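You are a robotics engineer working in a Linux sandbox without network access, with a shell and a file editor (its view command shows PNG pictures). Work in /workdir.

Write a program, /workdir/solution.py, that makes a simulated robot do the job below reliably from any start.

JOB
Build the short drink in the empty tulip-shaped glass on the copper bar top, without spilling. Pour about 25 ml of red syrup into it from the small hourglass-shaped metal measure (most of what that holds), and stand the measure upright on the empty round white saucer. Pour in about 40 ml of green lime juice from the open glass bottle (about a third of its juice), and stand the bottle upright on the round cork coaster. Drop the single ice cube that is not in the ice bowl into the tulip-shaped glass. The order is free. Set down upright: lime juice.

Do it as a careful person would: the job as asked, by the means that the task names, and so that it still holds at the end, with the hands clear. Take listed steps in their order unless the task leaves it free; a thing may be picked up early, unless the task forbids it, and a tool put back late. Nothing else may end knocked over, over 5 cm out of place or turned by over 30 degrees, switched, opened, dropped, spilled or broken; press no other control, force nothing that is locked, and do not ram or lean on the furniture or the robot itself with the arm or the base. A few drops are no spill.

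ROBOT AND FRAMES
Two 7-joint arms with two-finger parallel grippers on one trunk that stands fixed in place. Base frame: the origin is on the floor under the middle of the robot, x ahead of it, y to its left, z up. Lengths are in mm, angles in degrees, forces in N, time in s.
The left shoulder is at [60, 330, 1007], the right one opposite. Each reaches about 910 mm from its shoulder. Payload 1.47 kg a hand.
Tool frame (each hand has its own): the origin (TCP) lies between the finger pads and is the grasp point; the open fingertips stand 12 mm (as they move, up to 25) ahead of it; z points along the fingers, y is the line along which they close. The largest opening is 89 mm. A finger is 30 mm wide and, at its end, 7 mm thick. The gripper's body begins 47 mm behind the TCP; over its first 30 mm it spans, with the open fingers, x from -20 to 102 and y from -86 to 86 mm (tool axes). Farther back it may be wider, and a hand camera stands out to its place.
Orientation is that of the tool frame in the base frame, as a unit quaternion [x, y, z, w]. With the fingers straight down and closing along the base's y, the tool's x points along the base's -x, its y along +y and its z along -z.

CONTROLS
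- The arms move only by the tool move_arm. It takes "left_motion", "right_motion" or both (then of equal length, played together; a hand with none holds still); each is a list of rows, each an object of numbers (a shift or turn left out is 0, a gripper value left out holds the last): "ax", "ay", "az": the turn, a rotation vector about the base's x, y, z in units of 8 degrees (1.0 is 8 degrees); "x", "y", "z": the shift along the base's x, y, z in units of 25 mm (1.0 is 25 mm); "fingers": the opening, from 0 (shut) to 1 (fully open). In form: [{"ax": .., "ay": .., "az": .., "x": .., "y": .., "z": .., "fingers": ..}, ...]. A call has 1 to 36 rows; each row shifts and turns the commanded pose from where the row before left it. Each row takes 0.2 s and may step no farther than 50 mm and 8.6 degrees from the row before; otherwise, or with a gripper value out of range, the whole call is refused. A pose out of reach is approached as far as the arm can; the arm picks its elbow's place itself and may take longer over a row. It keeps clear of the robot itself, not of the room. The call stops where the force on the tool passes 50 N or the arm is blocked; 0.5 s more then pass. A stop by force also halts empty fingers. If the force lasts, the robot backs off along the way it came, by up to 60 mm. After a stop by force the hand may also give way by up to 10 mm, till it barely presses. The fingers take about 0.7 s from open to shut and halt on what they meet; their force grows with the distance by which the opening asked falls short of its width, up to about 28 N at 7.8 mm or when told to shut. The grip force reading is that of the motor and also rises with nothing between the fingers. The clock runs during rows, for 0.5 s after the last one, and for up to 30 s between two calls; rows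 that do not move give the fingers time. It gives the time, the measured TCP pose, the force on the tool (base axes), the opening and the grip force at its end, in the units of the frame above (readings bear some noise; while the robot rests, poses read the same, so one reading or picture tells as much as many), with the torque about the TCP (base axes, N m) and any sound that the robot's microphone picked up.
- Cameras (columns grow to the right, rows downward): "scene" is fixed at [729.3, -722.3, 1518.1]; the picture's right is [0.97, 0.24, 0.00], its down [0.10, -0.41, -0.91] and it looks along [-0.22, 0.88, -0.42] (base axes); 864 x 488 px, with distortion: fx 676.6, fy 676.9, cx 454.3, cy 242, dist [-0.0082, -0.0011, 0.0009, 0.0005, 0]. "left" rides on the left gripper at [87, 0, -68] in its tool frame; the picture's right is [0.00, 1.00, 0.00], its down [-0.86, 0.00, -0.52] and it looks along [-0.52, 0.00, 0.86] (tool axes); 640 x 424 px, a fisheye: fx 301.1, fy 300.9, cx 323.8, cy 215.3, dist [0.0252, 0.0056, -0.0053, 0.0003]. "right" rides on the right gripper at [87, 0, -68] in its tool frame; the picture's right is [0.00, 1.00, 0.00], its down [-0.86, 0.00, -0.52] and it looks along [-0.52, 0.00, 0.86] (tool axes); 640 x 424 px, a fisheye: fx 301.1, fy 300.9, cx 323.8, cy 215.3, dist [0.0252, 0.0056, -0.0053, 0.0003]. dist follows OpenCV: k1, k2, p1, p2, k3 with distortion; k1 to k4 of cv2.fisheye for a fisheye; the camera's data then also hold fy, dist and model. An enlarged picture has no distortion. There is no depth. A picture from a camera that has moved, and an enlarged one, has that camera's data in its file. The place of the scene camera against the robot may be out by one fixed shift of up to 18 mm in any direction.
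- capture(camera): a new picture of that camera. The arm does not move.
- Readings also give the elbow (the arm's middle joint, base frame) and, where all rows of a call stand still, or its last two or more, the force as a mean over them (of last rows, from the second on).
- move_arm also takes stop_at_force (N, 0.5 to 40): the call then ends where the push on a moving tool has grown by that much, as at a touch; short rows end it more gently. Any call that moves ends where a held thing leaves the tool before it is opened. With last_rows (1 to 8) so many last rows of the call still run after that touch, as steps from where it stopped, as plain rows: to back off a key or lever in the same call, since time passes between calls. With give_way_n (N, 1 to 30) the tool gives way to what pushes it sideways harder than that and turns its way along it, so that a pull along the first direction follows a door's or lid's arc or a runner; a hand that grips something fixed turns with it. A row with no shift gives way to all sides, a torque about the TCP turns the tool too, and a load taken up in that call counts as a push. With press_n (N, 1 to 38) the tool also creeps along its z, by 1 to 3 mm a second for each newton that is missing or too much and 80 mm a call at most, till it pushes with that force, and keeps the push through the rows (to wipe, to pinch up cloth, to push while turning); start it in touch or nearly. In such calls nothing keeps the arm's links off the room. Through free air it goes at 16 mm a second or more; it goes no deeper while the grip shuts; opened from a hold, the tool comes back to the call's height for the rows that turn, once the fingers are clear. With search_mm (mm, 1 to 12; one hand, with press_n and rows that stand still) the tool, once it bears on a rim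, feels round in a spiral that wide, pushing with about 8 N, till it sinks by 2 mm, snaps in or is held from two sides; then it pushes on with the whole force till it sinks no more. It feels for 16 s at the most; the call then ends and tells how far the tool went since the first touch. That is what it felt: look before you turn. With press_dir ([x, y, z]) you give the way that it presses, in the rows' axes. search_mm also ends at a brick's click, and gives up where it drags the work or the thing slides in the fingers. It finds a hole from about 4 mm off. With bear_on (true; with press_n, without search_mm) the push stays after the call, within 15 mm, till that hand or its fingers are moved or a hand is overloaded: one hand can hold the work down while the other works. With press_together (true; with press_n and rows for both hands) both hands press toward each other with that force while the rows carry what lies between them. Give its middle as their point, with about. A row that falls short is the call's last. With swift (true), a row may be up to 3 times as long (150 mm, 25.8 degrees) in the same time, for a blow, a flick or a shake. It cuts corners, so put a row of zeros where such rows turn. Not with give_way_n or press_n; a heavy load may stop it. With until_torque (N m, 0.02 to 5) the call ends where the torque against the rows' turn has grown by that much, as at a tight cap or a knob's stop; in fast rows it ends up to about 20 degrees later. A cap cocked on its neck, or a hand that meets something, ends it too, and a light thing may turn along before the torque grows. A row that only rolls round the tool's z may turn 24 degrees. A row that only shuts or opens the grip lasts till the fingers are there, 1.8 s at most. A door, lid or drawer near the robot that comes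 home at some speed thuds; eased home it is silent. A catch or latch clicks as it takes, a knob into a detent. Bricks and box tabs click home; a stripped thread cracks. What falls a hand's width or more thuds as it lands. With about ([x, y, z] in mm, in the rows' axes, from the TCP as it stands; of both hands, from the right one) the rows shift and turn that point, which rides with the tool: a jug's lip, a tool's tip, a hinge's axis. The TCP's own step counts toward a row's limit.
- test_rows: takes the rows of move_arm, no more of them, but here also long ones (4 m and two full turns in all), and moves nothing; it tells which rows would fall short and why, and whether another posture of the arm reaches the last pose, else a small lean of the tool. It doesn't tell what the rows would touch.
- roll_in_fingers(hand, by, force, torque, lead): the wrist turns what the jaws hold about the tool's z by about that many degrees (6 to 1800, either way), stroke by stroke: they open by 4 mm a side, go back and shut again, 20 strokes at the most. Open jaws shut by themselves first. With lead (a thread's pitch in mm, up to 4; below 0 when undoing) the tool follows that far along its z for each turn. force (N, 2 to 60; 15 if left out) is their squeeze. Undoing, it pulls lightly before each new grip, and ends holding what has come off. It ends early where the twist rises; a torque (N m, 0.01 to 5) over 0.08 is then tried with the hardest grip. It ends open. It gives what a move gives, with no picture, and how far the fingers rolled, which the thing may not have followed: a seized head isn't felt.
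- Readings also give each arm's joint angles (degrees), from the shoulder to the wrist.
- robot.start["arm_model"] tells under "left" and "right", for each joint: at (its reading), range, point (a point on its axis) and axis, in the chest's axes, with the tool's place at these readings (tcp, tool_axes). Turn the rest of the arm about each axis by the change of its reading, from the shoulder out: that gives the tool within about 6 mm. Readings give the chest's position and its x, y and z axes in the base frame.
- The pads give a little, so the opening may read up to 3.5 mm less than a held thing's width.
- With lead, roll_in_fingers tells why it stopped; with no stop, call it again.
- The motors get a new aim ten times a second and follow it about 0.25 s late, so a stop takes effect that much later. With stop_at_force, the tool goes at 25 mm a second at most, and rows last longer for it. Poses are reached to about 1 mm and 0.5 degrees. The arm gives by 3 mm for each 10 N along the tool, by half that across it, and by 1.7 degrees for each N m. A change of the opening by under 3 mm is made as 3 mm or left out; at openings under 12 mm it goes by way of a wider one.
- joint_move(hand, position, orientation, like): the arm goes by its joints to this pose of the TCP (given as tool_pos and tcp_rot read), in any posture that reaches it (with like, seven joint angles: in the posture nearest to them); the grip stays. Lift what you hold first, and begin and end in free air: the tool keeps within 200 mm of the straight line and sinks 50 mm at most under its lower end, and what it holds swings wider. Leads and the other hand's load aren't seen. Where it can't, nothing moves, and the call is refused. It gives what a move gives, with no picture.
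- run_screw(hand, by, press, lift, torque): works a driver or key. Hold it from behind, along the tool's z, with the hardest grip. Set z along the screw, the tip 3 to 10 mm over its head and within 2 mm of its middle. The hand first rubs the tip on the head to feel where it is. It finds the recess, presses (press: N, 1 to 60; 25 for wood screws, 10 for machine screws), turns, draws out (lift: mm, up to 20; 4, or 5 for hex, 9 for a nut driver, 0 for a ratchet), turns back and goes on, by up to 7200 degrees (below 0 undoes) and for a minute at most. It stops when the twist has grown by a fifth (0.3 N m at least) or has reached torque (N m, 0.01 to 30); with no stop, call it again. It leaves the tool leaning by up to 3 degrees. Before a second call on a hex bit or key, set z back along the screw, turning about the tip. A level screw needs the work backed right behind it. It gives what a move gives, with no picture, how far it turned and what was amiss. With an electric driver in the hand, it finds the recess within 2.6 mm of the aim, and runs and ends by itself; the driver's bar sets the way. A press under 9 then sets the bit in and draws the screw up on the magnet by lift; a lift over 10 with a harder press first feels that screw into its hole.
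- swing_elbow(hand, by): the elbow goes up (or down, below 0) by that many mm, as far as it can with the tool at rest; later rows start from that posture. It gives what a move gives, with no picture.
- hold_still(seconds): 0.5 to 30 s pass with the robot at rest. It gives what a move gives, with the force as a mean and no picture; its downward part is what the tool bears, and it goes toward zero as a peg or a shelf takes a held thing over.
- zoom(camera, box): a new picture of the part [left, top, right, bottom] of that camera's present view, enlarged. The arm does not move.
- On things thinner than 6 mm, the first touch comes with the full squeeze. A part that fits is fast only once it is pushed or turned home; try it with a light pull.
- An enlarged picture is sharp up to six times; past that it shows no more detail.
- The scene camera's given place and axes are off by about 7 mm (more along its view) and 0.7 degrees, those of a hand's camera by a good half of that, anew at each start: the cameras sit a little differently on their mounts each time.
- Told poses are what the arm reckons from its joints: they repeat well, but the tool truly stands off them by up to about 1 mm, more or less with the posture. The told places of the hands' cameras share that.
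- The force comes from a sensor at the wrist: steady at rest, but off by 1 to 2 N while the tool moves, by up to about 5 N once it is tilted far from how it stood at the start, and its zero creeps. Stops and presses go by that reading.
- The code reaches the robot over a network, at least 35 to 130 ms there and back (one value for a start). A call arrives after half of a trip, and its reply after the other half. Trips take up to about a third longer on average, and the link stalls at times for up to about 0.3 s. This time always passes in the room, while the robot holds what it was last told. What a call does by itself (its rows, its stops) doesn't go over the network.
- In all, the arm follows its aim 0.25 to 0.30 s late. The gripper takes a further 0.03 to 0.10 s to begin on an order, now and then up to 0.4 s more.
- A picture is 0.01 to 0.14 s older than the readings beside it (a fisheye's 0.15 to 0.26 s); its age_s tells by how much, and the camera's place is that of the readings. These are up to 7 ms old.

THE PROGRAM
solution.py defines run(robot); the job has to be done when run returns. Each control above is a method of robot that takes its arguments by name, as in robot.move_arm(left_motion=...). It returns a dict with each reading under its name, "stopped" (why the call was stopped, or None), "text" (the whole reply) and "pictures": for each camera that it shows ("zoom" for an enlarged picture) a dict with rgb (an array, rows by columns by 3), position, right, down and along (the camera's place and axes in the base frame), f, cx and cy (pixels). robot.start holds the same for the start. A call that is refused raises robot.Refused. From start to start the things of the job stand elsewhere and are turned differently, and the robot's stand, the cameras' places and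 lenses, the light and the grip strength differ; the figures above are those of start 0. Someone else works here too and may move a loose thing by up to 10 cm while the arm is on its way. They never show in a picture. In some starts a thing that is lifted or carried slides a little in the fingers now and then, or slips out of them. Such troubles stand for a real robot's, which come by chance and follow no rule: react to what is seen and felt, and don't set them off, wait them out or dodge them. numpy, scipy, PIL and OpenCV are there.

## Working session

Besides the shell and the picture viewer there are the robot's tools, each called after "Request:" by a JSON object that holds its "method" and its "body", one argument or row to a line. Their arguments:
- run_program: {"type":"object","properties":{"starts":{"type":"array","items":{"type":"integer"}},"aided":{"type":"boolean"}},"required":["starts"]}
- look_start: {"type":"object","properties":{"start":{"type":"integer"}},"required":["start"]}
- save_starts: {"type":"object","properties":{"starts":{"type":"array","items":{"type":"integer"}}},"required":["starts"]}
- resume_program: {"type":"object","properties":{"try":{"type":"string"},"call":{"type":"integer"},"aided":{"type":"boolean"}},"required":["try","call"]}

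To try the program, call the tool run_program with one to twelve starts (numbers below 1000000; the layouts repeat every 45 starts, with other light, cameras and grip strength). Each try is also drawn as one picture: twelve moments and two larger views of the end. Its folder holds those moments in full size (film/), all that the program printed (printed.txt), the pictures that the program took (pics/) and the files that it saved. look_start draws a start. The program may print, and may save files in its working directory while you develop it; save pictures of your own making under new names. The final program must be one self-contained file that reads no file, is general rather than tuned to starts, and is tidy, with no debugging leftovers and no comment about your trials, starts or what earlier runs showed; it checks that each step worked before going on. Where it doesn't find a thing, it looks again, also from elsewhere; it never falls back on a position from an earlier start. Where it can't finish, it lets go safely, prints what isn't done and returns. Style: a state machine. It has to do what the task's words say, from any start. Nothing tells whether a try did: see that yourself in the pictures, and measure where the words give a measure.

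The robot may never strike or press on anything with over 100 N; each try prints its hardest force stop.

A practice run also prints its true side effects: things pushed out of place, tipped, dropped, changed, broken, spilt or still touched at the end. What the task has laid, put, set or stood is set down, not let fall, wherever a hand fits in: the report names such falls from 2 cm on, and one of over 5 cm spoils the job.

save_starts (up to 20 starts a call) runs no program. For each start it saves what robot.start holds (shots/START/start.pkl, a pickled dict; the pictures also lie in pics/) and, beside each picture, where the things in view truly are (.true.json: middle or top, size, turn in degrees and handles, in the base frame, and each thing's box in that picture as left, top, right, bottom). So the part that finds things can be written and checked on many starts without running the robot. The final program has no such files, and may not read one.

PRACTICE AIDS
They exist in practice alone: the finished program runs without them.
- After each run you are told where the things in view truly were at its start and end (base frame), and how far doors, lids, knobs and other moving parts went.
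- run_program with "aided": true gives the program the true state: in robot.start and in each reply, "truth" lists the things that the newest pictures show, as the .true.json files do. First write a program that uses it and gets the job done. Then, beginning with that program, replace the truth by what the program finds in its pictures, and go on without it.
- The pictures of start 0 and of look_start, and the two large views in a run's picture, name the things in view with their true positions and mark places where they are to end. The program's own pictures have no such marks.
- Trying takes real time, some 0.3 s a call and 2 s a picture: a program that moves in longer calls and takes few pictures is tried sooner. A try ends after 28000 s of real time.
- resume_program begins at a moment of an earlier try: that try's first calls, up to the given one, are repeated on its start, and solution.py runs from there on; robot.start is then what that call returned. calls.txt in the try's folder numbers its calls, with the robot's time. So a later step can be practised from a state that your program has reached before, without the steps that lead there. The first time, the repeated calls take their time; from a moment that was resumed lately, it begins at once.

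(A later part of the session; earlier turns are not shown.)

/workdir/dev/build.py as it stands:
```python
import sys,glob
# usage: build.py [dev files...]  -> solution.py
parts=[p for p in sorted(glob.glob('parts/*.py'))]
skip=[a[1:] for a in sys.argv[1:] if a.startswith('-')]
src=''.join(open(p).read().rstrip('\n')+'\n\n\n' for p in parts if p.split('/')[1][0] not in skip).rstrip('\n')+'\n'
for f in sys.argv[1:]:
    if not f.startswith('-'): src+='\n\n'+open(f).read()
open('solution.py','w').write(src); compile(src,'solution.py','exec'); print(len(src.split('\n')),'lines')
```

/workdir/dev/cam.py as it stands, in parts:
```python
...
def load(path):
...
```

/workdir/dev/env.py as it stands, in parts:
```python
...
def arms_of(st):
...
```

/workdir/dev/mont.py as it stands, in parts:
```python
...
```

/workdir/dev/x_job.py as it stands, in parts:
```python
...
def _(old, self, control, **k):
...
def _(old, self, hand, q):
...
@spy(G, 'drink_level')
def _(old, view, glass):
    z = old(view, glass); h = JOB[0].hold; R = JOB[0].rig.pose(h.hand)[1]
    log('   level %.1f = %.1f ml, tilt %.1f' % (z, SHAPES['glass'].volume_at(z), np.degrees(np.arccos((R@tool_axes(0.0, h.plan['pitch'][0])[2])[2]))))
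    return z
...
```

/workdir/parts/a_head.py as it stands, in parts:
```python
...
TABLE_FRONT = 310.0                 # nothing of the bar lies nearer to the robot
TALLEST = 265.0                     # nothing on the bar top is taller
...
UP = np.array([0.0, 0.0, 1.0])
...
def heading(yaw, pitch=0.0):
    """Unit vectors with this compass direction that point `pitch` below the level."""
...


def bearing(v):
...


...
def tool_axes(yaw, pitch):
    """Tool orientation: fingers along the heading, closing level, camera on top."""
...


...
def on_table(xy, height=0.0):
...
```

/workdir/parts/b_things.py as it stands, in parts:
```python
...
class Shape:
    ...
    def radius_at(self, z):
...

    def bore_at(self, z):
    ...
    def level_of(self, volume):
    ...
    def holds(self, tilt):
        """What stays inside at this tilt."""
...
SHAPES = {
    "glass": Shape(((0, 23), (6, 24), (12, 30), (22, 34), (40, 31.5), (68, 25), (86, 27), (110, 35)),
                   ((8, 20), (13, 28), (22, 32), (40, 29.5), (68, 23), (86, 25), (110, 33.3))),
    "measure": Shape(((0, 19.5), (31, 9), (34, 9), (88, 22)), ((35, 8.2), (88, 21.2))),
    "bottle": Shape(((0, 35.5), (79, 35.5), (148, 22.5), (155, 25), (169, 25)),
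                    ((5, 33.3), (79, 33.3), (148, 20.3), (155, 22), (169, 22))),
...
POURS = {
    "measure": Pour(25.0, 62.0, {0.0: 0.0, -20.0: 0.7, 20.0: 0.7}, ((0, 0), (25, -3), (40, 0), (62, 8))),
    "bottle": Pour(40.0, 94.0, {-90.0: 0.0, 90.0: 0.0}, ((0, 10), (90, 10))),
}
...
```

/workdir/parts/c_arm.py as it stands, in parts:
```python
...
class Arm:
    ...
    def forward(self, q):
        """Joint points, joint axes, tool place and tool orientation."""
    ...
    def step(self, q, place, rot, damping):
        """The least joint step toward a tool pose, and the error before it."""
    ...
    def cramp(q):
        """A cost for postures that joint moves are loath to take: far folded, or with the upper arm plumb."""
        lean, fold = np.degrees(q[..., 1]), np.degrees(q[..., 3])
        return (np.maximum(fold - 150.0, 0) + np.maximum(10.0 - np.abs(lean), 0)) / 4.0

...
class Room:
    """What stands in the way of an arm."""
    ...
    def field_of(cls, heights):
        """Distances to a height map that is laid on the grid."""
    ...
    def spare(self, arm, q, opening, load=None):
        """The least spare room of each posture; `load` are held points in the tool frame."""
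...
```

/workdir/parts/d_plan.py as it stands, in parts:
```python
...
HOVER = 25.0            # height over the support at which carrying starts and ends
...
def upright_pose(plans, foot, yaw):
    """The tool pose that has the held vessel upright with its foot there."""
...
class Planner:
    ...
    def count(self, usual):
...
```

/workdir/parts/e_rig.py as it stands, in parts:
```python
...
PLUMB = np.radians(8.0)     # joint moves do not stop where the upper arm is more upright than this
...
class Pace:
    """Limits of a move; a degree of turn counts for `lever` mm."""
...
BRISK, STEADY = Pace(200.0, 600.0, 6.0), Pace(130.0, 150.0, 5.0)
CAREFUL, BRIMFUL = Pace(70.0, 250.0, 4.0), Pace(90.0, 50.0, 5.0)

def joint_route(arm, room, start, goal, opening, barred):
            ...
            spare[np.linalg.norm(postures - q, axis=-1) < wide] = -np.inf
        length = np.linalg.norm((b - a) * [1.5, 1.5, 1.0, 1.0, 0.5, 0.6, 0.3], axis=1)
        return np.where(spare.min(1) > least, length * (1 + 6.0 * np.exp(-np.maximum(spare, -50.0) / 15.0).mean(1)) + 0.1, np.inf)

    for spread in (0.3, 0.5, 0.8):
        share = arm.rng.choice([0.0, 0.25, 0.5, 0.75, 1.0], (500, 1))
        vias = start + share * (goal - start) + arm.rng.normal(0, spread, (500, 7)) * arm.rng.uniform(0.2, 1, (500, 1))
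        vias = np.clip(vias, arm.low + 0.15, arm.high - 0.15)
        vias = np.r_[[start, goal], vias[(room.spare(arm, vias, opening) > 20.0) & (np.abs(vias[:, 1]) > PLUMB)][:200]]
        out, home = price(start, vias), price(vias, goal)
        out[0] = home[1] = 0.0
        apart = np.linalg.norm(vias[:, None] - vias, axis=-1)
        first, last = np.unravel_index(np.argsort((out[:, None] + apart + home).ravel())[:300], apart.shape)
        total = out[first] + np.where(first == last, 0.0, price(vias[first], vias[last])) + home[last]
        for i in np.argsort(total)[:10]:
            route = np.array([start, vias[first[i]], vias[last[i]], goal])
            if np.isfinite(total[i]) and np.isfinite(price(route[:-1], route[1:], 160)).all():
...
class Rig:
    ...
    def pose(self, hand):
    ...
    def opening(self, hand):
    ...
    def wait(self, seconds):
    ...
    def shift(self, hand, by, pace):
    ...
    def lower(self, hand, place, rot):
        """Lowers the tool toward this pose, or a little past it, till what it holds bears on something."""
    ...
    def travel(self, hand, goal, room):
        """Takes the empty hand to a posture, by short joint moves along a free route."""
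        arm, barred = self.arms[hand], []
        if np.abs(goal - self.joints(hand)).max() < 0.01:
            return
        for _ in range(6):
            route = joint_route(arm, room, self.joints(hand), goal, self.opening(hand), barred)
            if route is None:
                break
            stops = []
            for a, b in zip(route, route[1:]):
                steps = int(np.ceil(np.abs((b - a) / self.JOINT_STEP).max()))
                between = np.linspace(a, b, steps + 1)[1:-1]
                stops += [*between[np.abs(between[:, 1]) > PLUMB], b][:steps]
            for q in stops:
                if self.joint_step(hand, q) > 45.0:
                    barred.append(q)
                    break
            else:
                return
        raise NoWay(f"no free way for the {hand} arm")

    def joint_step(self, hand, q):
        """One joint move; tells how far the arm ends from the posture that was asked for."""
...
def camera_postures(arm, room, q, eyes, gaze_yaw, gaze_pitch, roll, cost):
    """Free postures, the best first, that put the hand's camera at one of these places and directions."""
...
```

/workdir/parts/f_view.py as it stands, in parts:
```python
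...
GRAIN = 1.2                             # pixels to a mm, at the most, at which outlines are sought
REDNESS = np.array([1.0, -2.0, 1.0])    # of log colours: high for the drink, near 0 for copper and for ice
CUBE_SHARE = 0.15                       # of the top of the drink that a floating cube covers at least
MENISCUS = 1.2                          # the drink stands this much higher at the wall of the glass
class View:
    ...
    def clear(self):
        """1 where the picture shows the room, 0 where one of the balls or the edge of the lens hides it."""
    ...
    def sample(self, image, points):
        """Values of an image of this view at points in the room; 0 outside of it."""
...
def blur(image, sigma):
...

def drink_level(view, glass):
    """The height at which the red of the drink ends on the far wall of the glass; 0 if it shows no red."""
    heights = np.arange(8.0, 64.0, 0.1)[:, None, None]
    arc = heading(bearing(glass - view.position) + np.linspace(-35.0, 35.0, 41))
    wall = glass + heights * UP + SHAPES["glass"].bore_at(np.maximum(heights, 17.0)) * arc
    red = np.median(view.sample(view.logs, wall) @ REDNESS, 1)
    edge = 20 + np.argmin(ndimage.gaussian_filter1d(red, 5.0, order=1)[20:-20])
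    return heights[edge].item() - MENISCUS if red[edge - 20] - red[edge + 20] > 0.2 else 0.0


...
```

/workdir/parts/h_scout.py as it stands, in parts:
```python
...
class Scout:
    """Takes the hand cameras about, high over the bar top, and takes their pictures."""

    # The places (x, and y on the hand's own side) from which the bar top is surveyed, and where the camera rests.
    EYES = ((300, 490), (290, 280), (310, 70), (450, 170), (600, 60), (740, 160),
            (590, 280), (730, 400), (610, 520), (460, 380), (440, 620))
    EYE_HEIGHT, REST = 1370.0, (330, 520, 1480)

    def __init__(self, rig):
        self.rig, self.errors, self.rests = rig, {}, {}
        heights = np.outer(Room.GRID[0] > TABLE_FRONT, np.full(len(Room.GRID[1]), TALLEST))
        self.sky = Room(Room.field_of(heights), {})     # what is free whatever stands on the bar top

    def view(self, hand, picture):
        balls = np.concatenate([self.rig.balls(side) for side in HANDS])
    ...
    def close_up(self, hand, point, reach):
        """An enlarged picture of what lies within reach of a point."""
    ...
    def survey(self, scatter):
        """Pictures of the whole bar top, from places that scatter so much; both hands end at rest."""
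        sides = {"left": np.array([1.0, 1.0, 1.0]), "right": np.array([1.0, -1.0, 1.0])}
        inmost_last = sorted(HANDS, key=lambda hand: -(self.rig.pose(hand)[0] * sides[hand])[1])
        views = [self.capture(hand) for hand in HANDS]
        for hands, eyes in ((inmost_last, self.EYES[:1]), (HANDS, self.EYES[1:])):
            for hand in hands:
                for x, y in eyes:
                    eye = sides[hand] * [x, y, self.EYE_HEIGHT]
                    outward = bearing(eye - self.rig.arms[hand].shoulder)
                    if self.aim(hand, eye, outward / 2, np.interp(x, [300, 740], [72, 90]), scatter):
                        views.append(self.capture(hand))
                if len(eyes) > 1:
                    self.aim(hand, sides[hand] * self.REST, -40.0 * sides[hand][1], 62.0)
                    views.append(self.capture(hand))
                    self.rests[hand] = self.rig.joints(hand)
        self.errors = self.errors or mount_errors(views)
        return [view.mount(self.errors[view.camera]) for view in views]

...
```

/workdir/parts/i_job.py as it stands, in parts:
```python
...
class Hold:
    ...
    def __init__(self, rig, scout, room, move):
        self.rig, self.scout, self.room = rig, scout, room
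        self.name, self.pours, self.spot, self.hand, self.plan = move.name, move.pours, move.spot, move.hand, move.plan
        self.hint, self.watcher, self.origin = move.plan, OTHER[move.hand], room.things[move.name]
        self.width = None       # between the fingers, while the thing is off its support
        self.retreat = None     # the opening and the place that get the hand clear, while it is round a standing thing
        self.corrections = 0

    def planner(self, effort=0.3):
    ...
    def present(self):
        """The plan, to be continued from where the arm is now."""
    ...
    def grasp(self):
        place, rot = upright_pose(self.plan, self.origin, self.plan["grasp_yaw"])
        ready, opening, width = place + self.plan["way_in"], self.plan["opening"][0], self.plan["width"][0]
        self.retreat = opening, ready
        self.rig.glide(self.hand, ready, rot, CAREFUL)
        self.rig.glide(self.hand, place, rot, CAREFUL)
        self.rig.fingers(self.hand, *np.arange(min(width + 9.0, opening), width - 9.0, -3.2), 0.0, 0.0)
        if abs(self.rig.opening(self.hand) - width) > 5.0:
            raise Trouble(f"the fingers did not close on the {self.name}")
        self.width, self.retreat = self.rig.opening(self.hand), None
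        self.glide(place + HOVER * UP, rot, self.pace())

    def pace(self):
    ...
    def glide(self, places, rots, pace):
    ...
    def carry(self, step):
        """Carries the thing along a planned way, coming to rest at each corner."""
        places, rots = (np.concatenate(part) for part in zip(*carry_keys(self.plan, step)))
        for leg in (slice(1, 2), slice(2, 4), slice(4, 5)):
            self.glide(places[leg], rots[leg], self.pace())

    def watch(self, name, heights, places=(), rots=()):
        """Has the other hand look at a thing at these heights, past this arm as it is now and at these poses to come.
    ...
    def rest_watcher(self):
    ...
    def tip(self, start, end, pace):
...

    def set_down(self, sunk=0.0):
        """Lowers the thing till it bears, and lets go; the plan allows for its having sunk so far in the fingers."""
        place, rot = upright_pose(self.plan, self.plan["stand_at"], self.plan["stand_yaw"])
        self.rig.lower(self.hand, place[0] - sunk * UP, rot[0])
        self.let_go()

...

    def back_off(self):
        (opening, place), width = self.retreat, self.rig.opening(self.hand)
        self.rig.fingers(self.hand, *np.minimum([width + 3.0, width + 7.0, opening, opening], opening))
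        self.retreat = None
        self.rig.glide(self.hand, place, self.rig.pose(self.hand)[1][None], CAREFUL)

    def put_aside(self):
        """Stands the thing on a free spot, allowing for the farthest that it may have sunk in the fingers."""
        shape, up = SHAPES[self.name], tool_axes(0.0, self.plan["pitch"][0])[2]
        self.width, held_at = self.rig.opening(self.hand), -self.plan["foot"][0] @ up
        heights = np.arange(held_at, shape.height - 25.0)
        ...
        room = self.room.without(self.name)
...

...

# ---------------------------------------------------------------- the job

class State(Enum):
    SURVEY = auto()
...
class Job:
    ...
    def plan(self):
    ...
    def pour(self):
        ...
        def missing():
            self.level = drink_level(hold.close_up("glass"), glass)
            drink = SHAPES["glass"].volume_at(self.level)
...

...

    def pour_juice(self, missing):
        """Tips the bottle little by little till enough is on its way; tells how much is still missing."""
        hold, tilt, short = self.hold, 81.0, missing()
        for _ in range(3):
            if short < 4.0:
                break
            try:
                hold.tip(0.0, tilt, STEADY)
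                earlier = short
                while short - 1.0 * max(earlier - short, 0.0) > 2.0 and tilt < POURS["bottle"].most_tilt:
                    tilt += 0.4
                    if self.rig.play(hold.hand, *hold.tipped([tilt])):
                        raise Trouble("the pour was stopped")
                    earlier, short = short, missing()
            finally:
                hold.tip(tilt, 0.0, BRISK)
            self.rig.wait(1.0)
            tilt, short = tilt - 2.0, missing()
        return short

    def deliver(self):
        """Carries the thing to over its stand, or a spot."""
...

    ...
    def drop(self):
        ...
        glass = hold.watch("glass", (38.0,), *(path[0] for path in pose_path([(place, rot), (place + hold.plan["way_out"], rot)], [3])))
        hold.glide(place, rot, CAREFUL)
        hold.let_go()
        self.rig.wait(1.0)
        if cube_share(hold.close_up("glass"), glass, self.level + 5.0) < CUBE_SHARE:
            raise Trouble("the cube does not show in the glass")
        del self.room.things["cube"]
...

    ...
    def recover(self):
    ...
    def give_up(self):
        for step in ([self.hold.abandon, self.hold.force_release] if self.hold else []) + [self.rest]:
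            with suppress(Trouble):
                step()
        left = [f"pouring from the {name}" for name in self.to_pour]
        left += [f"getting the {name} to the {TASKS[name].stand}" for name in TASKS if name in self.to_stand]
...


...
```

View /workdir/view/a.png

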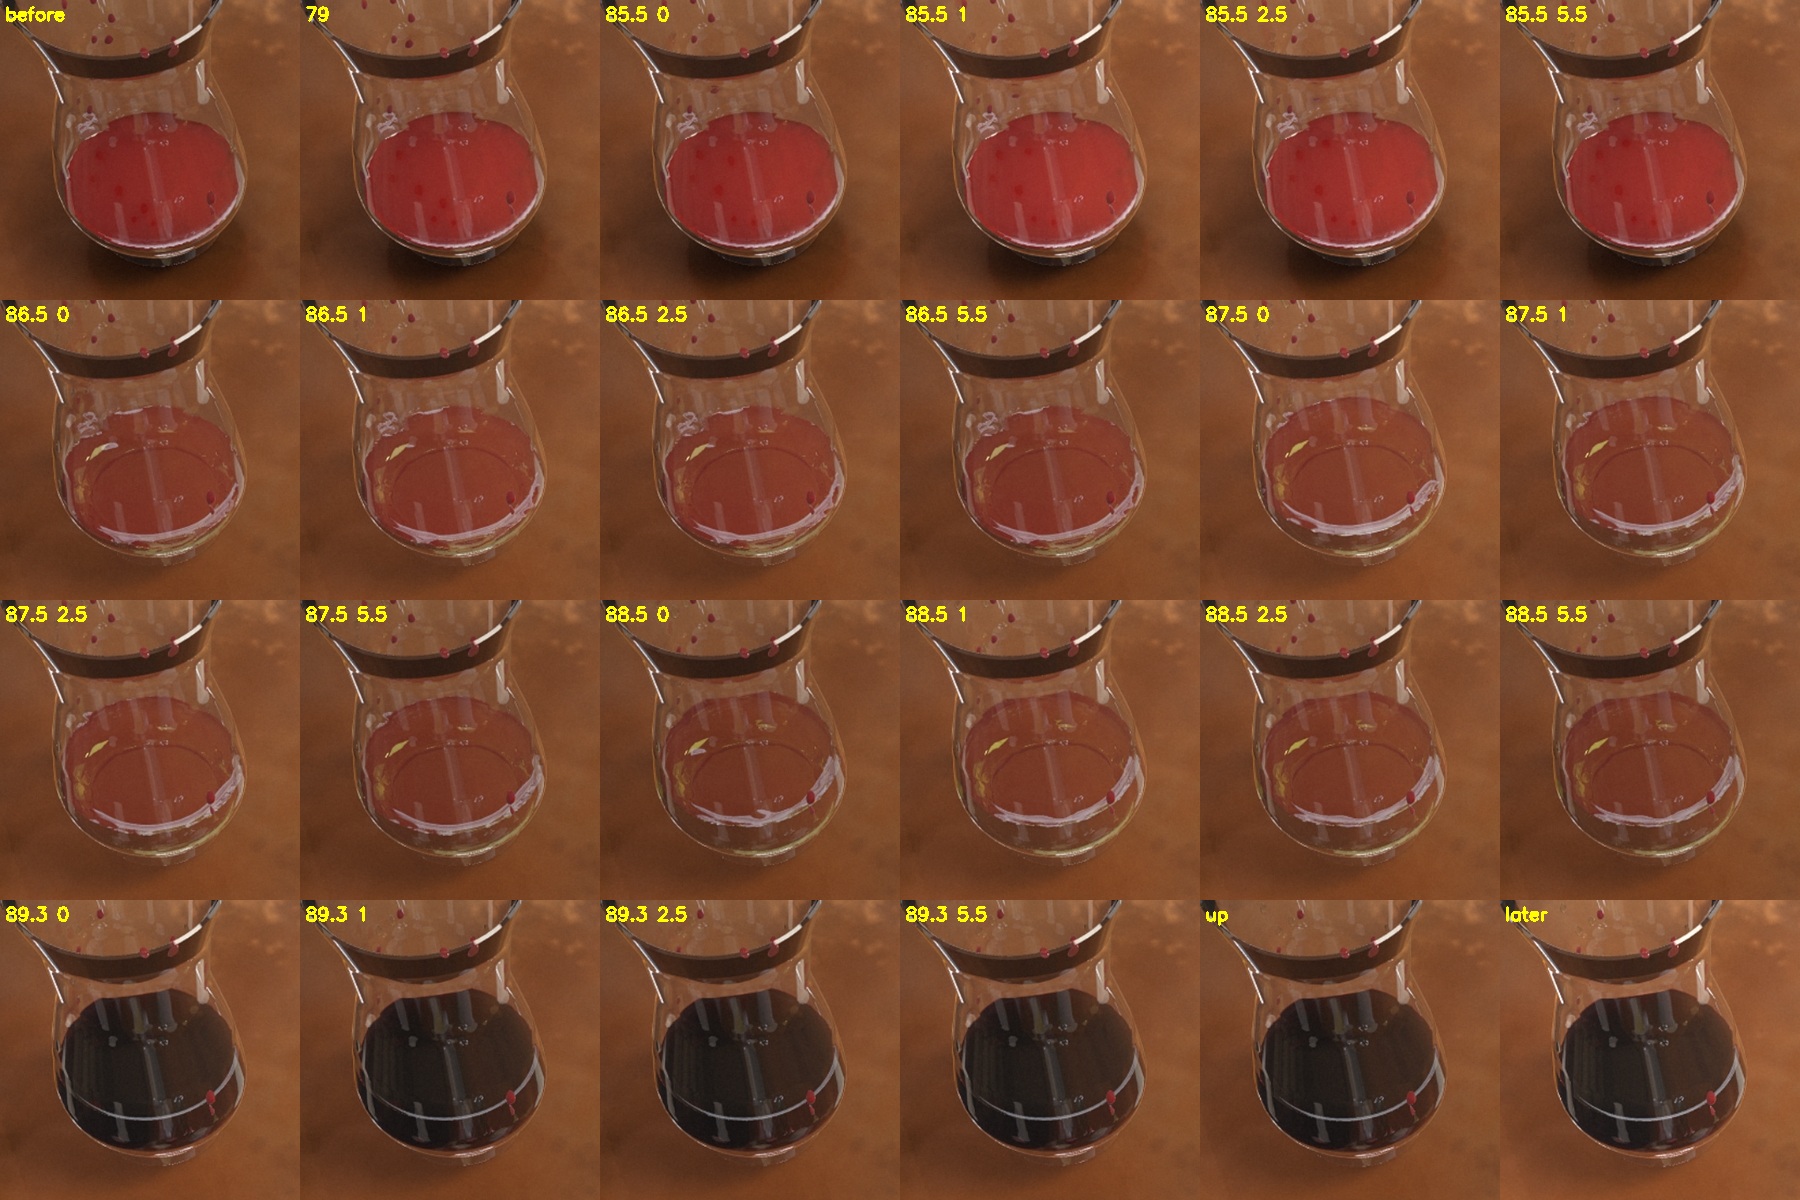

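```bash
cd /workdir; export OMP_NUM_THREADS=1 OPENBLAS_NUM_THREADS=1; cp -r parts /tmp/parts_0630; python3 - <<'E'
exec(open('dev/env.py').read())
b=SHAPES['bottle']
print([(t,round(b.holds(t))) for t in (76,78,79,80,81,82,83,84,85,86,87,88,89,90)])
g=SHAPES['glass']; print([(v,round(float(g.level_of(v)),1)) for v in (10,20,25,30,40,50,60,65,70,80,90,100)])
E
ls runs | tail -32 | tr '\n' ' '; cat runs/032_start14/log.txt | cut -c1-170 | head -120
```

```text
[(76, 229), (78, 199), (79, 184), (80, 170), (81, 155), (82, 140), (83, 126), (84, 112), (85, 99), (86, 85), (87, 73), (88, 60), (89, 49), (90, 38)]
[(10, 13.4), (20, 17.1), (25, 18.9), (30, 20.5), (40, 23.7), (50, 26.9), (60, 30.2), (65, 31.9), (70, 33.6), (80, 37.1), (90, 40.7), (100, 44.5)]
019_start3 019_start4 019_start5 020_start5 021_start5 022_start2 023_start5 024_start5 025_start3 026_start3 027_start3 028_start3 029_start10 029_start11 029_start6 029_start7 029_start8 029_start9 030_start12 030_start13 030_start14 030_start15 030_start16 030_start17 031_start12 031_start13 031_start14 031_start15 031_start16 031_start17 032_start14 033_start14    2 #0 t0.0 SURVEY
   8 #6 t9.1    step right to [ 80.2 -71.5 -12.8 116.5 -64.3 119.4  -0.7] got [ 75.  -70.4 -13.6 117.  -61.8 115.3  -2.3] off 26
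  15 #14 t20.1    step left to [-116.5  -57.9   17.4  116.2   63.    99.1  -63.7] got [-110.2  -56.4   16.7  116.7   59.4   94.6  -61.5] off 28
  15 #15 t21.2    step left to [-119.   -68.5   10.5  127.5   64.8  110.7  -67.3] got [-112.3  -67.8   10.2  128.2   61.8  105.2  -65. ] off 32
  19 #18 t24.3    step left to [-123.8  -82.1   -9.7  123.9   68.1  146.4  -64.1] got [-117.5  -83.4   -8.   124.6   66.6  140.8  -61.2] off 33
  50 #49 t61.9    step left to [ 56.1 -68.  -35.7  90.6 -17.7  89.6 -27.8] got [ 22.3 -42.8 -45.9  90.3  20.2  90.5 -56.7] off 186
  52 #51 t65.0    step left to [ 56.1 -68.  -35.7  90.6 -17.7  89.6 -27.8] got [ 22.3 -42.7 -46.2  90.2  20.5  90.7 -57.1] off 186
  55 #53 t68.5    step left to [ 56.1 -68.  -35.7  90.6 -17.7  89.6 -27.8] got [ 22.1 -42.9 -45.8  90.5  20.3  90.2 -56.7] off 186
  57 #55 t72.0    step left to [ 56.1 -68.  -35.7  90.6 -17.7  89.6 -27.8] got [ 22.2 -42.8 -45.7  90.3  20.2  90.5 -56.6] off 186
  59 #57 t75.1    step left to [ 56.1 -68.  -35.7  90.6 -17.7  89.6 -27.8] got [ 22.  -43.  -45.8  90.5  20.4  90.2 -56.8] off 186
  61 #59 t78.9    step left to [ 56.1 -68.  -35.7  90.6 -17.7  89.6 -27.8] got [ 22.2 -42.8 -45.9  90.3  20.3  90.5 -56.5] off 186
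  63 #61 t81.7    step left to [ 55.8 -69.1 -35.5  92.3 -17.1  87.5 -27.8] got [ 22.1 -44.4 -45.1  92.2  21.   88.5 -56.5] off 186
  65 #63 t84.6    step left to [ 55.8 -69.1 -35.5  92.3 -17.1  87.5 -27.8] got [ 22.1 -44.4 -45.1  92.3  21.   88.6 -56.9] off 186
  66 #65 t87.3    step left to [ 55.8 -69.1 -35.5  92.3 -17.1  87.5 -27.8] got [ 22.4 -44.3 -45.3  91.9  21.1  88.9 -56.6] off 185
  69 #67 t91.8    step left to [ 55.8 -69.1 -35.5  92.3 -17.1  87.5 -27.8] got [ 22.  -44.1 -45.   92.2  21.   88.5 -56.9] off 187
  71 #69 t96.3    step left to [ 55.8 -69.1 -35.5  92.3 -17.1  87.5 -27.8] got [ 22.4 -44.2 -45.3  91.8  20.9  88.9 -56.8] off 185
  74 #71 t99.5    step left to [ 55.8 -69.1 -35.5  92.3 -17.1  87.5 -27.8] got [ 22.  -44.4 -45.2  92.2  21.2  88.6 -56.7] off 186
  76 #73 t104.1    step left to [ 56.2 -68.9 -35.5  91.6 -17.1  88.7 -28.1] got [ 18.6 -41.5 -45.6  91.3  24.3  90.9 -59.5] off 203
  78 #75 t106.9    step left to [ 44.1 -53.6 -39.5  92.4   0.2  98.3 -37.4] got [ 36.1 -48.2 -40.6  92.2   7.3  98.7 -44. ] off 42
  79 #76 t108.0    step left to [ 56.2 -68.9 -35.5  91.6 -17.1  88.7 -28.1] got [ 22.7 -43.9 -45.8  91.2  20.8  89.9 -56.8] off 186
  81 #78 t111.7    step left to [ 56.2 -68.9 -35.5  91.6 -17.1  88.7 -28.1] got [ 18.7 -41.2 -45.9  90.9  24.5  91.3 -59.7] off 204
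  84 #80 t115.2    step left to [ 56.2 -68.9 -35.5  91.6 -17.1  88.7 -28.1] got [ 18.8 -41.1 -45.7  90.9  24.3  91.2 -59.4] off 204
  86 #83 t119.8    step left to [ 56.2 -68.9 -35.5  91.6 -17.1  88.7 -28.1] got [ 22.6 -43.9 -45.6  91.3  20.8  89.8 -56.8] off 186
  89 #85 t124.1    step left to [ 46.4 -56.1 -38.3  93.1   3.2  92.9 -44.6] got [ 35.8 -49.1 -40.   92.8  13.3  94.4 -53.3] off 56
  89 #85 t124.1    no aim left [ 330.  520. 1480.]
  94 #89 t128.9    step right to [110.9 -53.4 -16.9 123.8 -60.9  91.   67.3] got [104.8 -51.8 -15.2 123.9 -57.7  87.5  65.6] off 26
  97 #91 t130.9    step right to [100.9 -54.4 -29.4 115.4 -62.5  89.9  54.5] got [ 95.1 -51.9 -28.7 115.4 -58.7  85.9  52.4] off 27
 120 #111 t155.3    step right to [ 48.2 -59.1 -43.7  86.5  -1.7  92.  -43.4] got [ 24.2 -38.5 -51.8  85.2  25.9  97.5 -64.3] off 138
 122 #113 t158.3    step right to [ 48.2 -59.1 -43.7  86.5  -1.7  92.  -43.4] got [ 24.6 -38.7 -51.8  85.3  25.8  97.4 -64.1] off 136
 124 #115 t161.9    step right to [ 48.2 -59.1 -43.7  86.5  -1.7  92.  -43.4] got [ 24.6 -38.9 -51.7  85.4  25.6  97.3 -64.2] off 135
 126 #117 t165.5    step right to [ 48.2 -59.1 -43.7  86.5  -1.7  92.  -43.4] got [ 24.9 -38.4 -52.   84.9  25.7  97.7 -64. ] off 136
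 128 #119 t168.8    step right to [ 48.2 -59.1 -43.7  86.5  -1.7  92.  -43.4] got [ 24.3 -38.7 -51.3  85.4  25.3  97.2 -64. ] off 137
 130 #121 t172.4    step right to [ 48.2 -59.1 -43.7  86.5  -1.7  92.  -43.4] got [ 24.3 -38.7 -51.5  85.4  25.4  97.3 -64.1] off 137
 132 #123 t174.9    step right to [ 46.6 -58.7 -42.2  88.   -1.8  90.5 -41. ] got [ 25.6 -42.2 -48.   87.6  21.4  94.  -58.6] off 117
 134 #125 t177.5    step right to [ 46.6 -58.7 -42.2  88.   -1.8  90.5 -41. ] got [ 25.8 -42.4 -48.   87.6  21.2  93.8 -58.7] off 116
 135 #127 t180.0    step right to [ 46.6 -58.7 -42.2  88.   -1.8  90.5 -41. ] got [ 25.7 -42.2 -48.1  87.4  21.4  94.1 -58.8] off 116
 137 #129 t182.6    step right to [ 46.6 -58.7 -42.2  88.   -1.8  90.5 -41. ] got [ 26.  -42.3 -48.2  87.4  21.3  94.1 -58.8] off 115
 139 #130 t184.2    step right to [ 39.2 -45.2 -48.4  86.7  17.4  96.  -59.2] got [ 32.4 -39.9 -49.4  86.3  24.1  98.3 -64.4] off 36
 139 #131 t185.2    step right to [ 46.6 -58.7 -42.2  88.   -1.8  90.5 -41. ] got [ 26.1 -42.1 -48.3  87.1  21.2  94.4 -58.8] off 116
 140 #132 t186.8    step right to [ 43.5 -50.1 -47.2  84.6   4.3  92.4 -44. ] got [ 34.3 -42.4 -49.9  84.1  14.9  94.  -51.9] off 52
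 142 #133 t188.5    step right to [ 47.8 -59.3 -43.9  88.8  -2.8  87.7 -43.5] got [ 27.4 -42.  -50.1  88.   21.2  91.3 -61.4] off 118
 144 #135 t191.1    step right to [ 47.8 -59.3 -43.9  88.8  -2.8  87.7 -43.5] got [ 27.6 -41.9 -50.3  87.8  21.4  91.4 -61.6] off 118
 145 #136 t192.7    step right to [ 39.2 -46.5 -49.1  86.8   2.9  90.6 -58.7] got [ 33.5 -41.5 -50.7  86.5   9.7  91.4 -63.8] off 33
 145 #137 t193.8    step right to [ 47.8 -59.3 -43.9  88.8  -2.8  87.7 -43.5] got [ 27.  -42.  -50.   88.3  21.7  91.1 -61.6] off 119
 147 #139 t196.5    step right to [ 47.8 -59.3 -43.9  88.8  -2.8  87.7 -43.5] got [ 27.6 -41.8 -50.3  87.8  21.5  91.5 -61.3] off 118
 149 #141 t199.2    step right to [ 47.8 -59.3 -43.9  88.8  -2.8  87.7 -43.5] got [ 27.2 -42.2 -49.9  88.3  21.3  91.  -61.5] off 118
 150 #142 t200.7    step right to [ 43.2 -50.1 -49.6  89.6  12.2  89.2 -47.4] got [ 30.9 -39.  -52.4  88.5  26.2  93.7 -57.8] off 72
 150 #142 t200.7    no aim right [ 330. -520. 1480.]
 166 #143 t200.7    find coaster [847.   27.9 940. ] err [-0.  -0.1]
 167 #143 t200.7    find saucer [811.6 188.4 940. ] err [-0.4  0.4]
 168 #143 t200.7    find glass [522.8  81.5 940. ] err [-1.2 -0.5]
 169 #143 t200.7    find measure [644.4 -30.1 940. ] err [-1.6 -0.1]
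 170 #143 t200.7    find bottle [422.8 231.6 940. ] err [-0.2 -0.4]
 172 #143 t200.7    find cube [ 380.5 -119.7  940. ] err [-1.5  0.3]
 200 #143 t200.7 PLAN
 218 #143 t200.7    plan mLP>S w43 p54 c4.0 | bLP>S w71 p23 c6.1 | cL>S w26 p46 c3.6
 218 #143 t200.7 TAKE
 232 #147 t236.4    confirm measure match 0.39 off [ 1.3 -0.5] err [-0.4 -0.6]
 239 #150 t245.0 BRING measure left width 42.4
 260 #153 t257.6 POUR measure left width 42.4
 263 #154 t259.8    step right to [ 58.8 -41.1 -67.4  90.2  27.7 103.8 -81.1] got [ 52.8 -30.2 -72.1  88.9  37.  110.  -88.9] off 58
 265 #155 t261.1    step right to [ 58.8 -41.1 -67.4  90.2  27.7 103.8 -81.1] got [ 53.4 -31.6 -71.4  89.1  35.9 109.  -87.8] off 51
 267 #156 t262.4    step right to [ 58.8 -41.1 -67.4  90.2  27.7 103.8 -81.1] got [ 54.  -32.6 -71.   89.3  35.1 108.4 -87.2] off 46
 269 #157 t263.6    step right to [ 58.8 -41.1 -67.4  90.2  27.7 103.8 -81.1] got [ 54.7 -33.9 -70.4  89.4  34.  107.7 -86.2] off 39
 269 #157 t263.6    watch right away 679 elev 39 from -104 hidden 0.00
 270 #158 t263.6    confirm glass match 0.33 off [ 2.1 -2.9] err [ 0.9 -3.4]
 271 #159 t263.6    held measure match 0.34 swing 1.4 foot [-2.4 -0.  -0.1] | true tilt 0 middle [ 0.7 -0.3  0.3]
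 272 #160 t263.6    level 0.0 = 0.0 ml, tilt 0.1
 288 #165 t272.9    level 19.5 = 26.9 ml, tilt 0.1
 290 #166 t274.9 DELIVER measure left width 42.1
 304 #169 t290.5 STAND measure left width 42.1
 309 #171 t295.1    watch right away 773 elev 34 from -114 hidden 0.00
 310 #172 t295.1    confirm saucer match 0.56 off [-0.1 -3.5] err [-0.5 -3.1]
 319 #175 t303.7    lowered [-0.5 -0.4  0.7]
 324 #178 t308.2    confirm measure match 0.41 off [ 4.8 -4.2] err [ 0.4 -0.8]
 326 #180 t312.9 TAKE
 333 #186 t322.3    confirm bottle match 0.42 off [-1.  -1.1] err [-1.2 -1.5]
 338 #189 t329.5 BRING bottle left width 70.7
 347 #192 t338.3 POUR bottle left width 70.5
 350 #193 t341.1    watch right away 545 elev 47 from -94 hidden 0.00
 351 #194 t341.1    confirm glass match 0.32 off [ 1.7 -2. ] err [ 0.5 -2.5]
 352 #195 t341.1    held bottle match 0.45 swing 0.1 foot [ 0.9 -0.   1.4] | true tilt 0 middle [-0.1 -0.5  2.5]
 353 #196 t341.1    level 19.0 = 25.4 ml, tilt 0.3
 364 #199 t348.2    level 19.0 = 25.4 ml, tilt 81.1
 368 #201 t349.2    level 18.8 = 24.8 ml, tilt 82.2
 371 #203 t350.2    level 19.0 = 25.4 ml, tilt 82.1
 375 #205 t351.2    level 18.9 = 25.1 ml, tilt 82.6
 378 #207 t352.2    level 18.8 = 24.8 ml, tilt 83.2
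 382 #209 t353.2    level 19.0 = 25.4 ml, tilt 83.1
 385 #211 t354.2    level 19.1 = 25.7 ml, tilt 83.9
 388 #213 t355.2    level 18.8 = 24.8 ml, tilt 84.4
 392 #215 t356.2    level 19.0 = 25.4 ml, tilt 84.4
 396 #217 t357.2    level 19.0 = 25.4 ml, tilt 85.0
 399 #219 t358.2    level 19.0 = 25.4 ml, tilt 85.5
 402 #221 t359.2    level 18.3 = 23.3 ml, tilt 85.7
 407 #223 t360.1    level 18.2 = 23.0 ml, tilt 86.3
 413 #225 t361.1    level 20.6 = 30.2 ml, tilt 86.6
 418 #227 t362.1    level 21.7 = 33.7 ml, tilt 86.8
 424 #229 t363.1    level 21.1 = 31.8 ml, tilt 87.5
 430 #231 t364.1    level 25.7 = 46.3 ml, tilt 88.1
 435 #233 t365.1    level 26.6 = 49.1 ml, tilt 88.1
 441 #235 t366.1    level 27.6 = 52.2 ml, tilt 88.7
 447 #237 t367.1    level 27.8 = 52.8 ml, tilt 89.1
 452 #239 t368.1    level 0.0 = 0.0 ml, tilt 89.1
 466 #240 t373.1   TROUBLE the drink does not show
 466 #240 t373.1 RECOVER bottle left width 69.7
 468 #241 t374.8    step right to [ 30.9 -39.  -52.4  88.5  26.2  93.7 -57.8] got [ 25.2 -34.2 -53.   87.6  31.9  96.4 -61.7] off 30
 470 #241 t374.8   TROUBLE no place to put the bottle aside
 470 #241 t374.8 RECOVER bottle left width 69.7
 473 #242 t378.6    step right to [ 30.9 -39.  -52.4  88.5  26.2  93.7 -57.8] got [ 25.2 -34.3 -52.8  87.8  31.8  96.6 -61.7] off 30
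 475 #242 t378.6   TROUBLE no place to put the bottle aside
 475 #242 t378.6 RECOVER bottle left width 69.7
 480 #243 t381.8   TROUBLE no place to put the bottle aside
 480 #243 t381.8 RECOVER bottle left width 69.7
 482 #243 t381.8   TROUBLE no place to put the bottle aside
 482 #243 t381.8 RECOVER bottle left width 69.7
 484 #243 t381.8   TROUBLE no place to put the bottle aside
 484 #243 t381.8 RECOVER bottle left width 69.7
 485 #243 t381.8   TROUBLE no place to put the bottle aside
 485 #243 t381.8 GIVE_UP bottle left width 69.7
```

```bash
cd /workdir; export OMP_NUM_THREADS=1 OPENBLAS_NUM_THREADS=1; cat > /tmp/ed.py <<'E'
def sub(f, a, b, n=1):
    p='/workdir/parts/'+f if '/' not in f else f
    s=open(p).read(); assert s.count(a)>=1, (f, a[:60]); assert n==0 or s.count(a)==n, (f, a[:60], s.count(a)); open(p,'w').write(s.replace(a,b))
def between(f, a, b, new):
    p='/workdir/parts/'+f if '/' not in f else f
    s=open(p).read(); i=s.index(a); j=len(s) if b is None else s.index(b,i); open(p,'w').write(s[:i]+new+s[j:])
E
python3 - <<'E'
exec(open('/tmp/ed.py').read())
sub('c_arm.py','''far folded, or with the upper arm plumb."""
        lean, fold = np.degrees(q[..., 1]), np.degrees(q[..., 3])
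        return (np.maximum(fold - 150.0, 0) + np.maximum(10.0 - np.abs(lean), 0)) / 4.0''','''far folded, or with the upper arm plumb or far out."""
        lean, fold = np.degrees(q[..., 1]), np.degrees(q[..., 3])
        return np.maximum([fold - 150.0, 10.0 - np.abs(lean), -40.0 - lean], 0).sum(0) / 4.0''')
sub('e_rig.py','''(room.spare(arm, vias, opening) > 20.0) & (np.abs(vias[:, 1]) > PLUMB)][:200]]''','''(room.spare(arm, vias, opening) > 20.0) & (arm.cramp(vias) < 0.5)][:200]]''')
sub('e_rig.py','''                if self.joint_step(hand, q) > 45.0:
''','''                off = self.joint_step(hand, q)
                if off > 45.0 and not (np.isfinite(off) and q is stops[-1]):
''')
sub('h_scout.py','(330, 520, 1480)','(390, 560, 1510)')
sub('h_scout.py','-40.0 * sides[hand][1], 62.0','25.0 * sides[hand][1], 62.0')

between('f_view.py','def drink_level',None,'''def drink_level(view, glass, colour):
    """The height at which this colour of the drink ends on the far wall of the glass; 0 if the glass shows none."""
    heights = np.arange(8.0, 50.0, 0.1)[:, None, None]
    arc = heading(bearing(glass - view.position) + np.linspace(-45.0, 45.0, 41))
    wall = glass + heights * UP + SHAPES["glass"].bore_at(np.maximum(heights, 17.0)) * arc
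    depth = np.median(view.sample(view.logs, wall) @ colour, 1)
    edge = 20 + np.argmin(ndimage.gaussian_filter1d(depth, 5.0, order=1)[20:-20])
    return heights[edge].item() - MENISCUS if depth[edge - 20] - depth[edge + 20] > 0.2 else 0.0


def drink_top(view, glass, level):
    """The log colours of the top of the drink."""
    radii = 24.0 * np.sqrt(np.linspace(0, 1, 12))[:, None, None]
    return view.sample(blur(view.logs, 1.0), glass + level * UP + radii * heading(np.arange(0, 360, 10.0))).reshape(-1, 3)


def cube_share(view, glass, level):
    """How much of the top of the drink is pale, as it is where an ice cube floats."""
    green = drink_top(view, glass, level)[:, 1]
    return np.mean(green > np.percentile(green, 20) + 0.5)
''')
sub('f_view.py','''REDNESS = np.array([1.0, -2.0, 1.0])    # of log colours: high for the drink, near 0 for copper and for ice
''','''DRINK_COLOURS = {                       # weights of log colours that tell the drink from the copper behind it
    "measure": np.array([1.0, -2.0, 1.0]),      # the syrup is red
    "bottle": np.array([0.0, -1.5, 0.0]),       # the juice makes it dull and dark
}
''')

sub('i_job.py','''        self.corrections = 0
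''','''        self.trail = []         # the places of its foot, and the headings of the hand, that it has been carried through
        self.corrections = 0
''')
sub('i_job.py','''        self.glide(place + HOVER * UP, rot, self.pace())
''','''        self.trail.append((self.origin + HOVER * UP, self.plan["grasp_yaw"]))
        self.glide(place + HOVER * UP, rot, self.pace())
''')
sub('i_job.py','''            self.glide(places[leg], rots[leg], self.pace())
''','''            self.glide(places[leg], rots[leg], self.pace())
            self.trail += zip(self.plan[step + "_feet"][0, leg], self.plan[step + "_yaws"].T[leg])
''')
between('i_job.py','    def set_down(self','    def back_off','''    def set_down(self):
        """Lowers the thing till it bears, and lets go."""
        place, rot = upright_pose(self.plan, self.plan["stand_at"], self.plan["stand_yaw"])
        self.rig.lower(self.hand, place[0], rot[0])
        self.let_go()

    def let_go(self):
        self.room.things[self.name] = self.plan["stand_at"][0]
        self.width, self.retreat = None, (self.plan["release"][0], self.rig.pose(self.hand)[0] + self.plan["way_out"])
        self.back_off()

''')
between('i_job.py','    def put_aside','\n\n# ---------------------------------------------------------------- the job','''    def put_back(self):
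        """Takes the thing back the way that it came, higher if the fingers tell that it has sunk, and stands it down."""
        shape, width = SHAPES[self.name], self.rig.opening(self.hand)
        held_at = -self.plan["foot"][0] @ tool_axes(0.0, self.plan["pitch"][0])[2]
        heights = np.arange(held_at, shape.height)
        sunk = heights[np.argmin(np.abs(2 * shape.radius_at(heights) - width))] - held_at if abs(width - self.width) > 3.0 else 0.0
        self.width = width
        self.rig.shift(self.hand, sunk * UP, self.pace())
        while self.trail:
            foot, yaw = self.trail[-1]
            self.glide(*upright_pose(self.plan, foot + sunk * UP, yaw), self.pace())
            self.trail.pop()
        self.plan.update(stand_at=self.origin[None], stand_yaw=self.plan["grasp_yaw"], release=self.plan["opening"],
                         way_out=self.plan["way_in"])
        self.set_down()

    def abandon(self):
        """Ends the move after a setback, with the hand empty and clear."""
        if self.width is not None:
            self.rig.wait(1.0)
            if self.rig.opening(self.hand) > 12.0:
                self.rest_watcher()
                self.put_back()
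            else:
                place = self.rig.pose(self.hand)[0]
                self.room.things[self.name] = on_table(self.present()["at"][0, :2])
                self.width, self.retreat = None, (self.plan["opening"][0], place + self.plan["way_in"])
        if self.retreat is not None:
            self.back_off()
''')
sub('i_job.py','''        for step in ([self.hold.abandon, self.hold.force_release] if self.hold else []) + [self.rest]:
            with suppress(Trouble):
                step()
''','''        with suppress(Trouble):
            self.recover()
''')
sub('i_job.py','drink_level(hold.close_up("glass"), glass)','drink_level(hold.close_up("glass"), glass, DRINK_COLOURS[hold.name])')
between('i_job.py','    def pour_juice','    def deliver','''    def pour_juice(self, missing):
        """Tips the bottle in short pours, each a little farther, and gauges the drink at rest between them."""
        hold, most, pause, tilt = self.hold, POURS["bottle"].most_tilt, 79.0, 83.0
        short = missing()
        try:
            hold.tip(0.0, pause, STEADY)
            while short > 3.5 and tilt < most:
                tilt = min(tilt + np.clip(short / 15.0, 0.5, 1.4), most)
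                try:
                    hold.tip(pause, tilt, GENTLE)
                    self.rig.wait(2.5)
                finally:
                    hold.tip(tilt, pause, CAREFUL)
                short = missing()
        finally:
            hold.tip(pause, 0.0, BRISK)
        return short

''')
sub('e_rig.py','''CAREFUL, BRIMFUL = Pace(70.0, 250.0, 4.0), Pace(90.0, 50.0, 5.0)''','''CAREFUL, GENTLE, BRIMFUL = Pace(70.0, 250.0, 4.0), Pace(30.0, 40.0, 4.0), Pace(90.0, 50.0, 5.0)''')
sub('i_job.py','''        hold.glide(place, rot, CAREFUL)
        hold.let_go()
        self.rig.wait(1.0)
''','''        hold.glide(place, rot, CAREFUL)
        hold.close_up("glass")
        hold.let_go()
        self.rig.wait(1.0)
''')
sub('dev/x_job.py','''def _(old, view, glass):
    z = old(view, glass);''','''def _(old, view, glass, colour):
    z = old(view, glass, colour);''')
sub('f_view.py','CUBE_SHARE = 0.15','CUBE_SHARE = 0.05')
E
python3 dev/build.py dev/x_job.py; grep -n "def test_rows\|held thing left" -r runs/*/log.txt | head; python3 - <<'E'
exec(open('/workdir/dev/env.py').read())
st=pickle.load(open('/workdir/shots/0/start.pkl','rb')); A=arms_of(st)
heights = np.outer(Room.GRID[0] > TABLE_FRONT, np.full(len(Room.GRID[1]), TALLEST)); sky=Room(Room.field_of(heights), {})
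rng=np.random.default_rng(1)
for h,s in (('left',1),('right',-1)):
    off = rng.normal(0, 1, (300, 6)) * rng.uniform(0, 1, (300, 1)); q=np.radians(st[h+'_joint angles'])
    p=camera_postures(A[h],sky,q,np.array(Scout.REST)*[1,s,1]+off[:, :3] * [25, 25, 15],25*s+off[:,3]*20,62+off[:,4]*6,off[:,5]*8,0.3*(off**2).sum(1))
    print(h,np.degrees(p['q']),p['cost'],A[h].forward(p['q'])[0][:,3])
E
```

```text
1961 lines
runs/031_start13/log.txt:25:  400    # 133 move_arm ['stopped in row 7 (left hand): the held thing left the tool; the commanded pose is now the measured one']
runs/031_start13/log.txt:33:<run_path>.Trouble: the left arm did not get through: stopped in row 7 (left hand): the held thing left the tool; the commanded pose is now the measured one
left [[-69.  -33.8  11.2 101.2  44.7  67.6 -43.2]
 [-73.8 -38.5  15.  103.9  42.   63.  -34.5]
 [ 16.  -36.9 -37.6  91.5   5.   68.2 -36.6]
 [-75.4 -38.4  17.  104.1  41.2  60.7 -31.9]
 [-79.  -38.9  17.6 103.9  45.6  63.6 -36.5]] [4.2 4.2 4.2 4.3 4.3] [[  26.3  214.4 1279.4]
 [  33.3  189.4 1268.2]
 [ -68.2  400.2 1266.6]
 [  38.8  188.  1268. ]
 [  47.8  184.5 1266.6]]
right [[-68.4 -32.5  10.2  99.3  45.   68.2 -44.4]
 [-73.5 -38.1  14.9 104.   42.5  62.5 -35.2]
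 [-73.5 -38.   14.5 103.7  42.4  63.3 -35.1]
 [-74.  -37.5  15.4 102.6  41.7  63.2 -34.4]
 [-74.  -37.6  15.7 103.5  41.9  62.1 -34.4]] [3.5 3.6 3.6 3.6 3.6] [[  26.6 -220.4 1282. ]
 [  32.8 -191.2 1269.2]
 [  32.7 -191.7 1269.5]
 [  35.2 -193.1 1270.4]
 [  35.5 -192.8 1270.3]]
```

```bash
cd /workdir; export OMP_NUM_THREADS=1 OPENBLAS_NUM_THREADS=1; python3 - <<'E'
exec(open('/workdir/dev/env.py').read())
st=pickle.load(open('/workdir/shots/0/start.pkl','rb')); A=arms_of(st)
heights = np.outer(Room.GRID[0] > TABLE_FRONT, np.full(len(Room.GRID[1]), TALLEST)); sky=Room(Room.field_of(heights), {})
rng=np.random.default_rng(1)
print(np.degrees(A['left'].low),np.degrees(A['left'].high),np.degrees(A['right'].low),np.degrees(A['right'].high))
for rest,yaw,pitch in (((440,620,1400),25,78),((480,680,1450),35,70),((500,660,1500),35,62),((450,700,1450),40,75),((420,740,1430),45,75)):
  for h,s in (('left',1),('right',-1)):
    off = rng.normal(0, 1, (300, 6)) * rng.uniform(0, 1, (300, 1)); q=np.radians(st[h+'_joint angles'])
    p=camera_postures(A[h],sky,q,np.array(rest)*[1,s,1]+off[:, :3] * [25, 25, 15],yaw*s+off[:,3]*20,pitch+off[:,4]*6,off[:,5]*8,0.3*(off**2).sum(1))
    print(rest,h,np.degrees(p['q'][0]),p['cost'][0],A[h].forward(p['q'])[0][0,3],A[h].forward(p['q'])[2][0])
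E
```

```text
[-175. -116. -175.   -3. -175.  -95. -175.] [175. 118. 175. 181. 175. 155. 175.] [-175. -116. -175.   -3. -175.  -95. -175.] [175. 118. 175. 181. 175. 155. 175.]
(440, 620, 1400) left [ 23.6 -33.2 -50.7  96.1  -1.6  69.  -36.3] 3.5270885286658222 [ -45.2  420.4 1270.7] [ 429.   626.9 1287.9]
(440, 620, 1400) right [ -7.9 -23.4 -33.3  96.6  18.6  73.4 -49.5] 3.4531122318566543 [ -19.3 -348.  1293.6] [ 414.1 -610.1 1297.9]
(480, 680, 1450) left [  65.8   23.6 -129.5   89.9   45.9   62.4  -35.5] 3.7440007336178502 [ 132.4  267.5 1289. ] [ 482.6  679.7 1336.4]
(480, 680, 1450) right [ 12.6 -18.8 -39.2  91.1 -20.4  55.6  11.2] 3.6406019062415824 [  12.7 -374.5 1297.7] [ 479.8 -665.9 1342.5]
(500, 660, 1500) left [ 14.2 -15.4 -42.2  87.8 -15.6  44.6   4.5] 3.6793414502517887 [  29.5  374.1 1300. ] [ 509.8  673.8 1392.1]
(500, 660, 1500) right [ 14.3 -16.  -41.   88.6 -19.2  44.9   9.6] 3.553823739188805 [  27.1 -373.8 1299.8] [ 511.  -667.7 1390.4]
(450, 700, 1450) left [ 17.  -22.4 -44.   89.8 -24.5  61.1  11.6] 3.6204777698488475 [  -3.   387.4 1292.5] [ 440.9  691.6 1340.2]
(450, 700, 1450) right [ 13.8 -18.9 -43.6  87.2 -19.3  62.6   8. ] 3.4813921963034686 [  11.3 -379.1 1296.7] [ 443.5 -692.8 1340.6]
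(420, 740, 1430) left [ 13.4 -23.2 -45.9  93.2 -27.1  58.4  14.3] 3.714990667076072 [ -10.8  385.7 1291. ] [ 411.2  733.  1319.3]
(420, 740, 1430) right [ 20.4 -25.9 -54.4  91.2 -18.5  56.4  -5.1] 3.5369677529284007 [ -19.3 -404.9 1284.2] [ 410.2 -746.8 1323.3]
```

```bash
cd /workdir; python3 - <<'E'
exec(open('/tmp/ed.py').read())
sub('h_scout.py','(390, 560, 1510)','(500, 660, 1480)')
sub('h_scout.py','25.0 * sides[hand][1], 62.0','35.0 * sides[hand][1], 65.0')
E
python3 dev/build.py dev/x_job.py
```

```text
1961 lines
```

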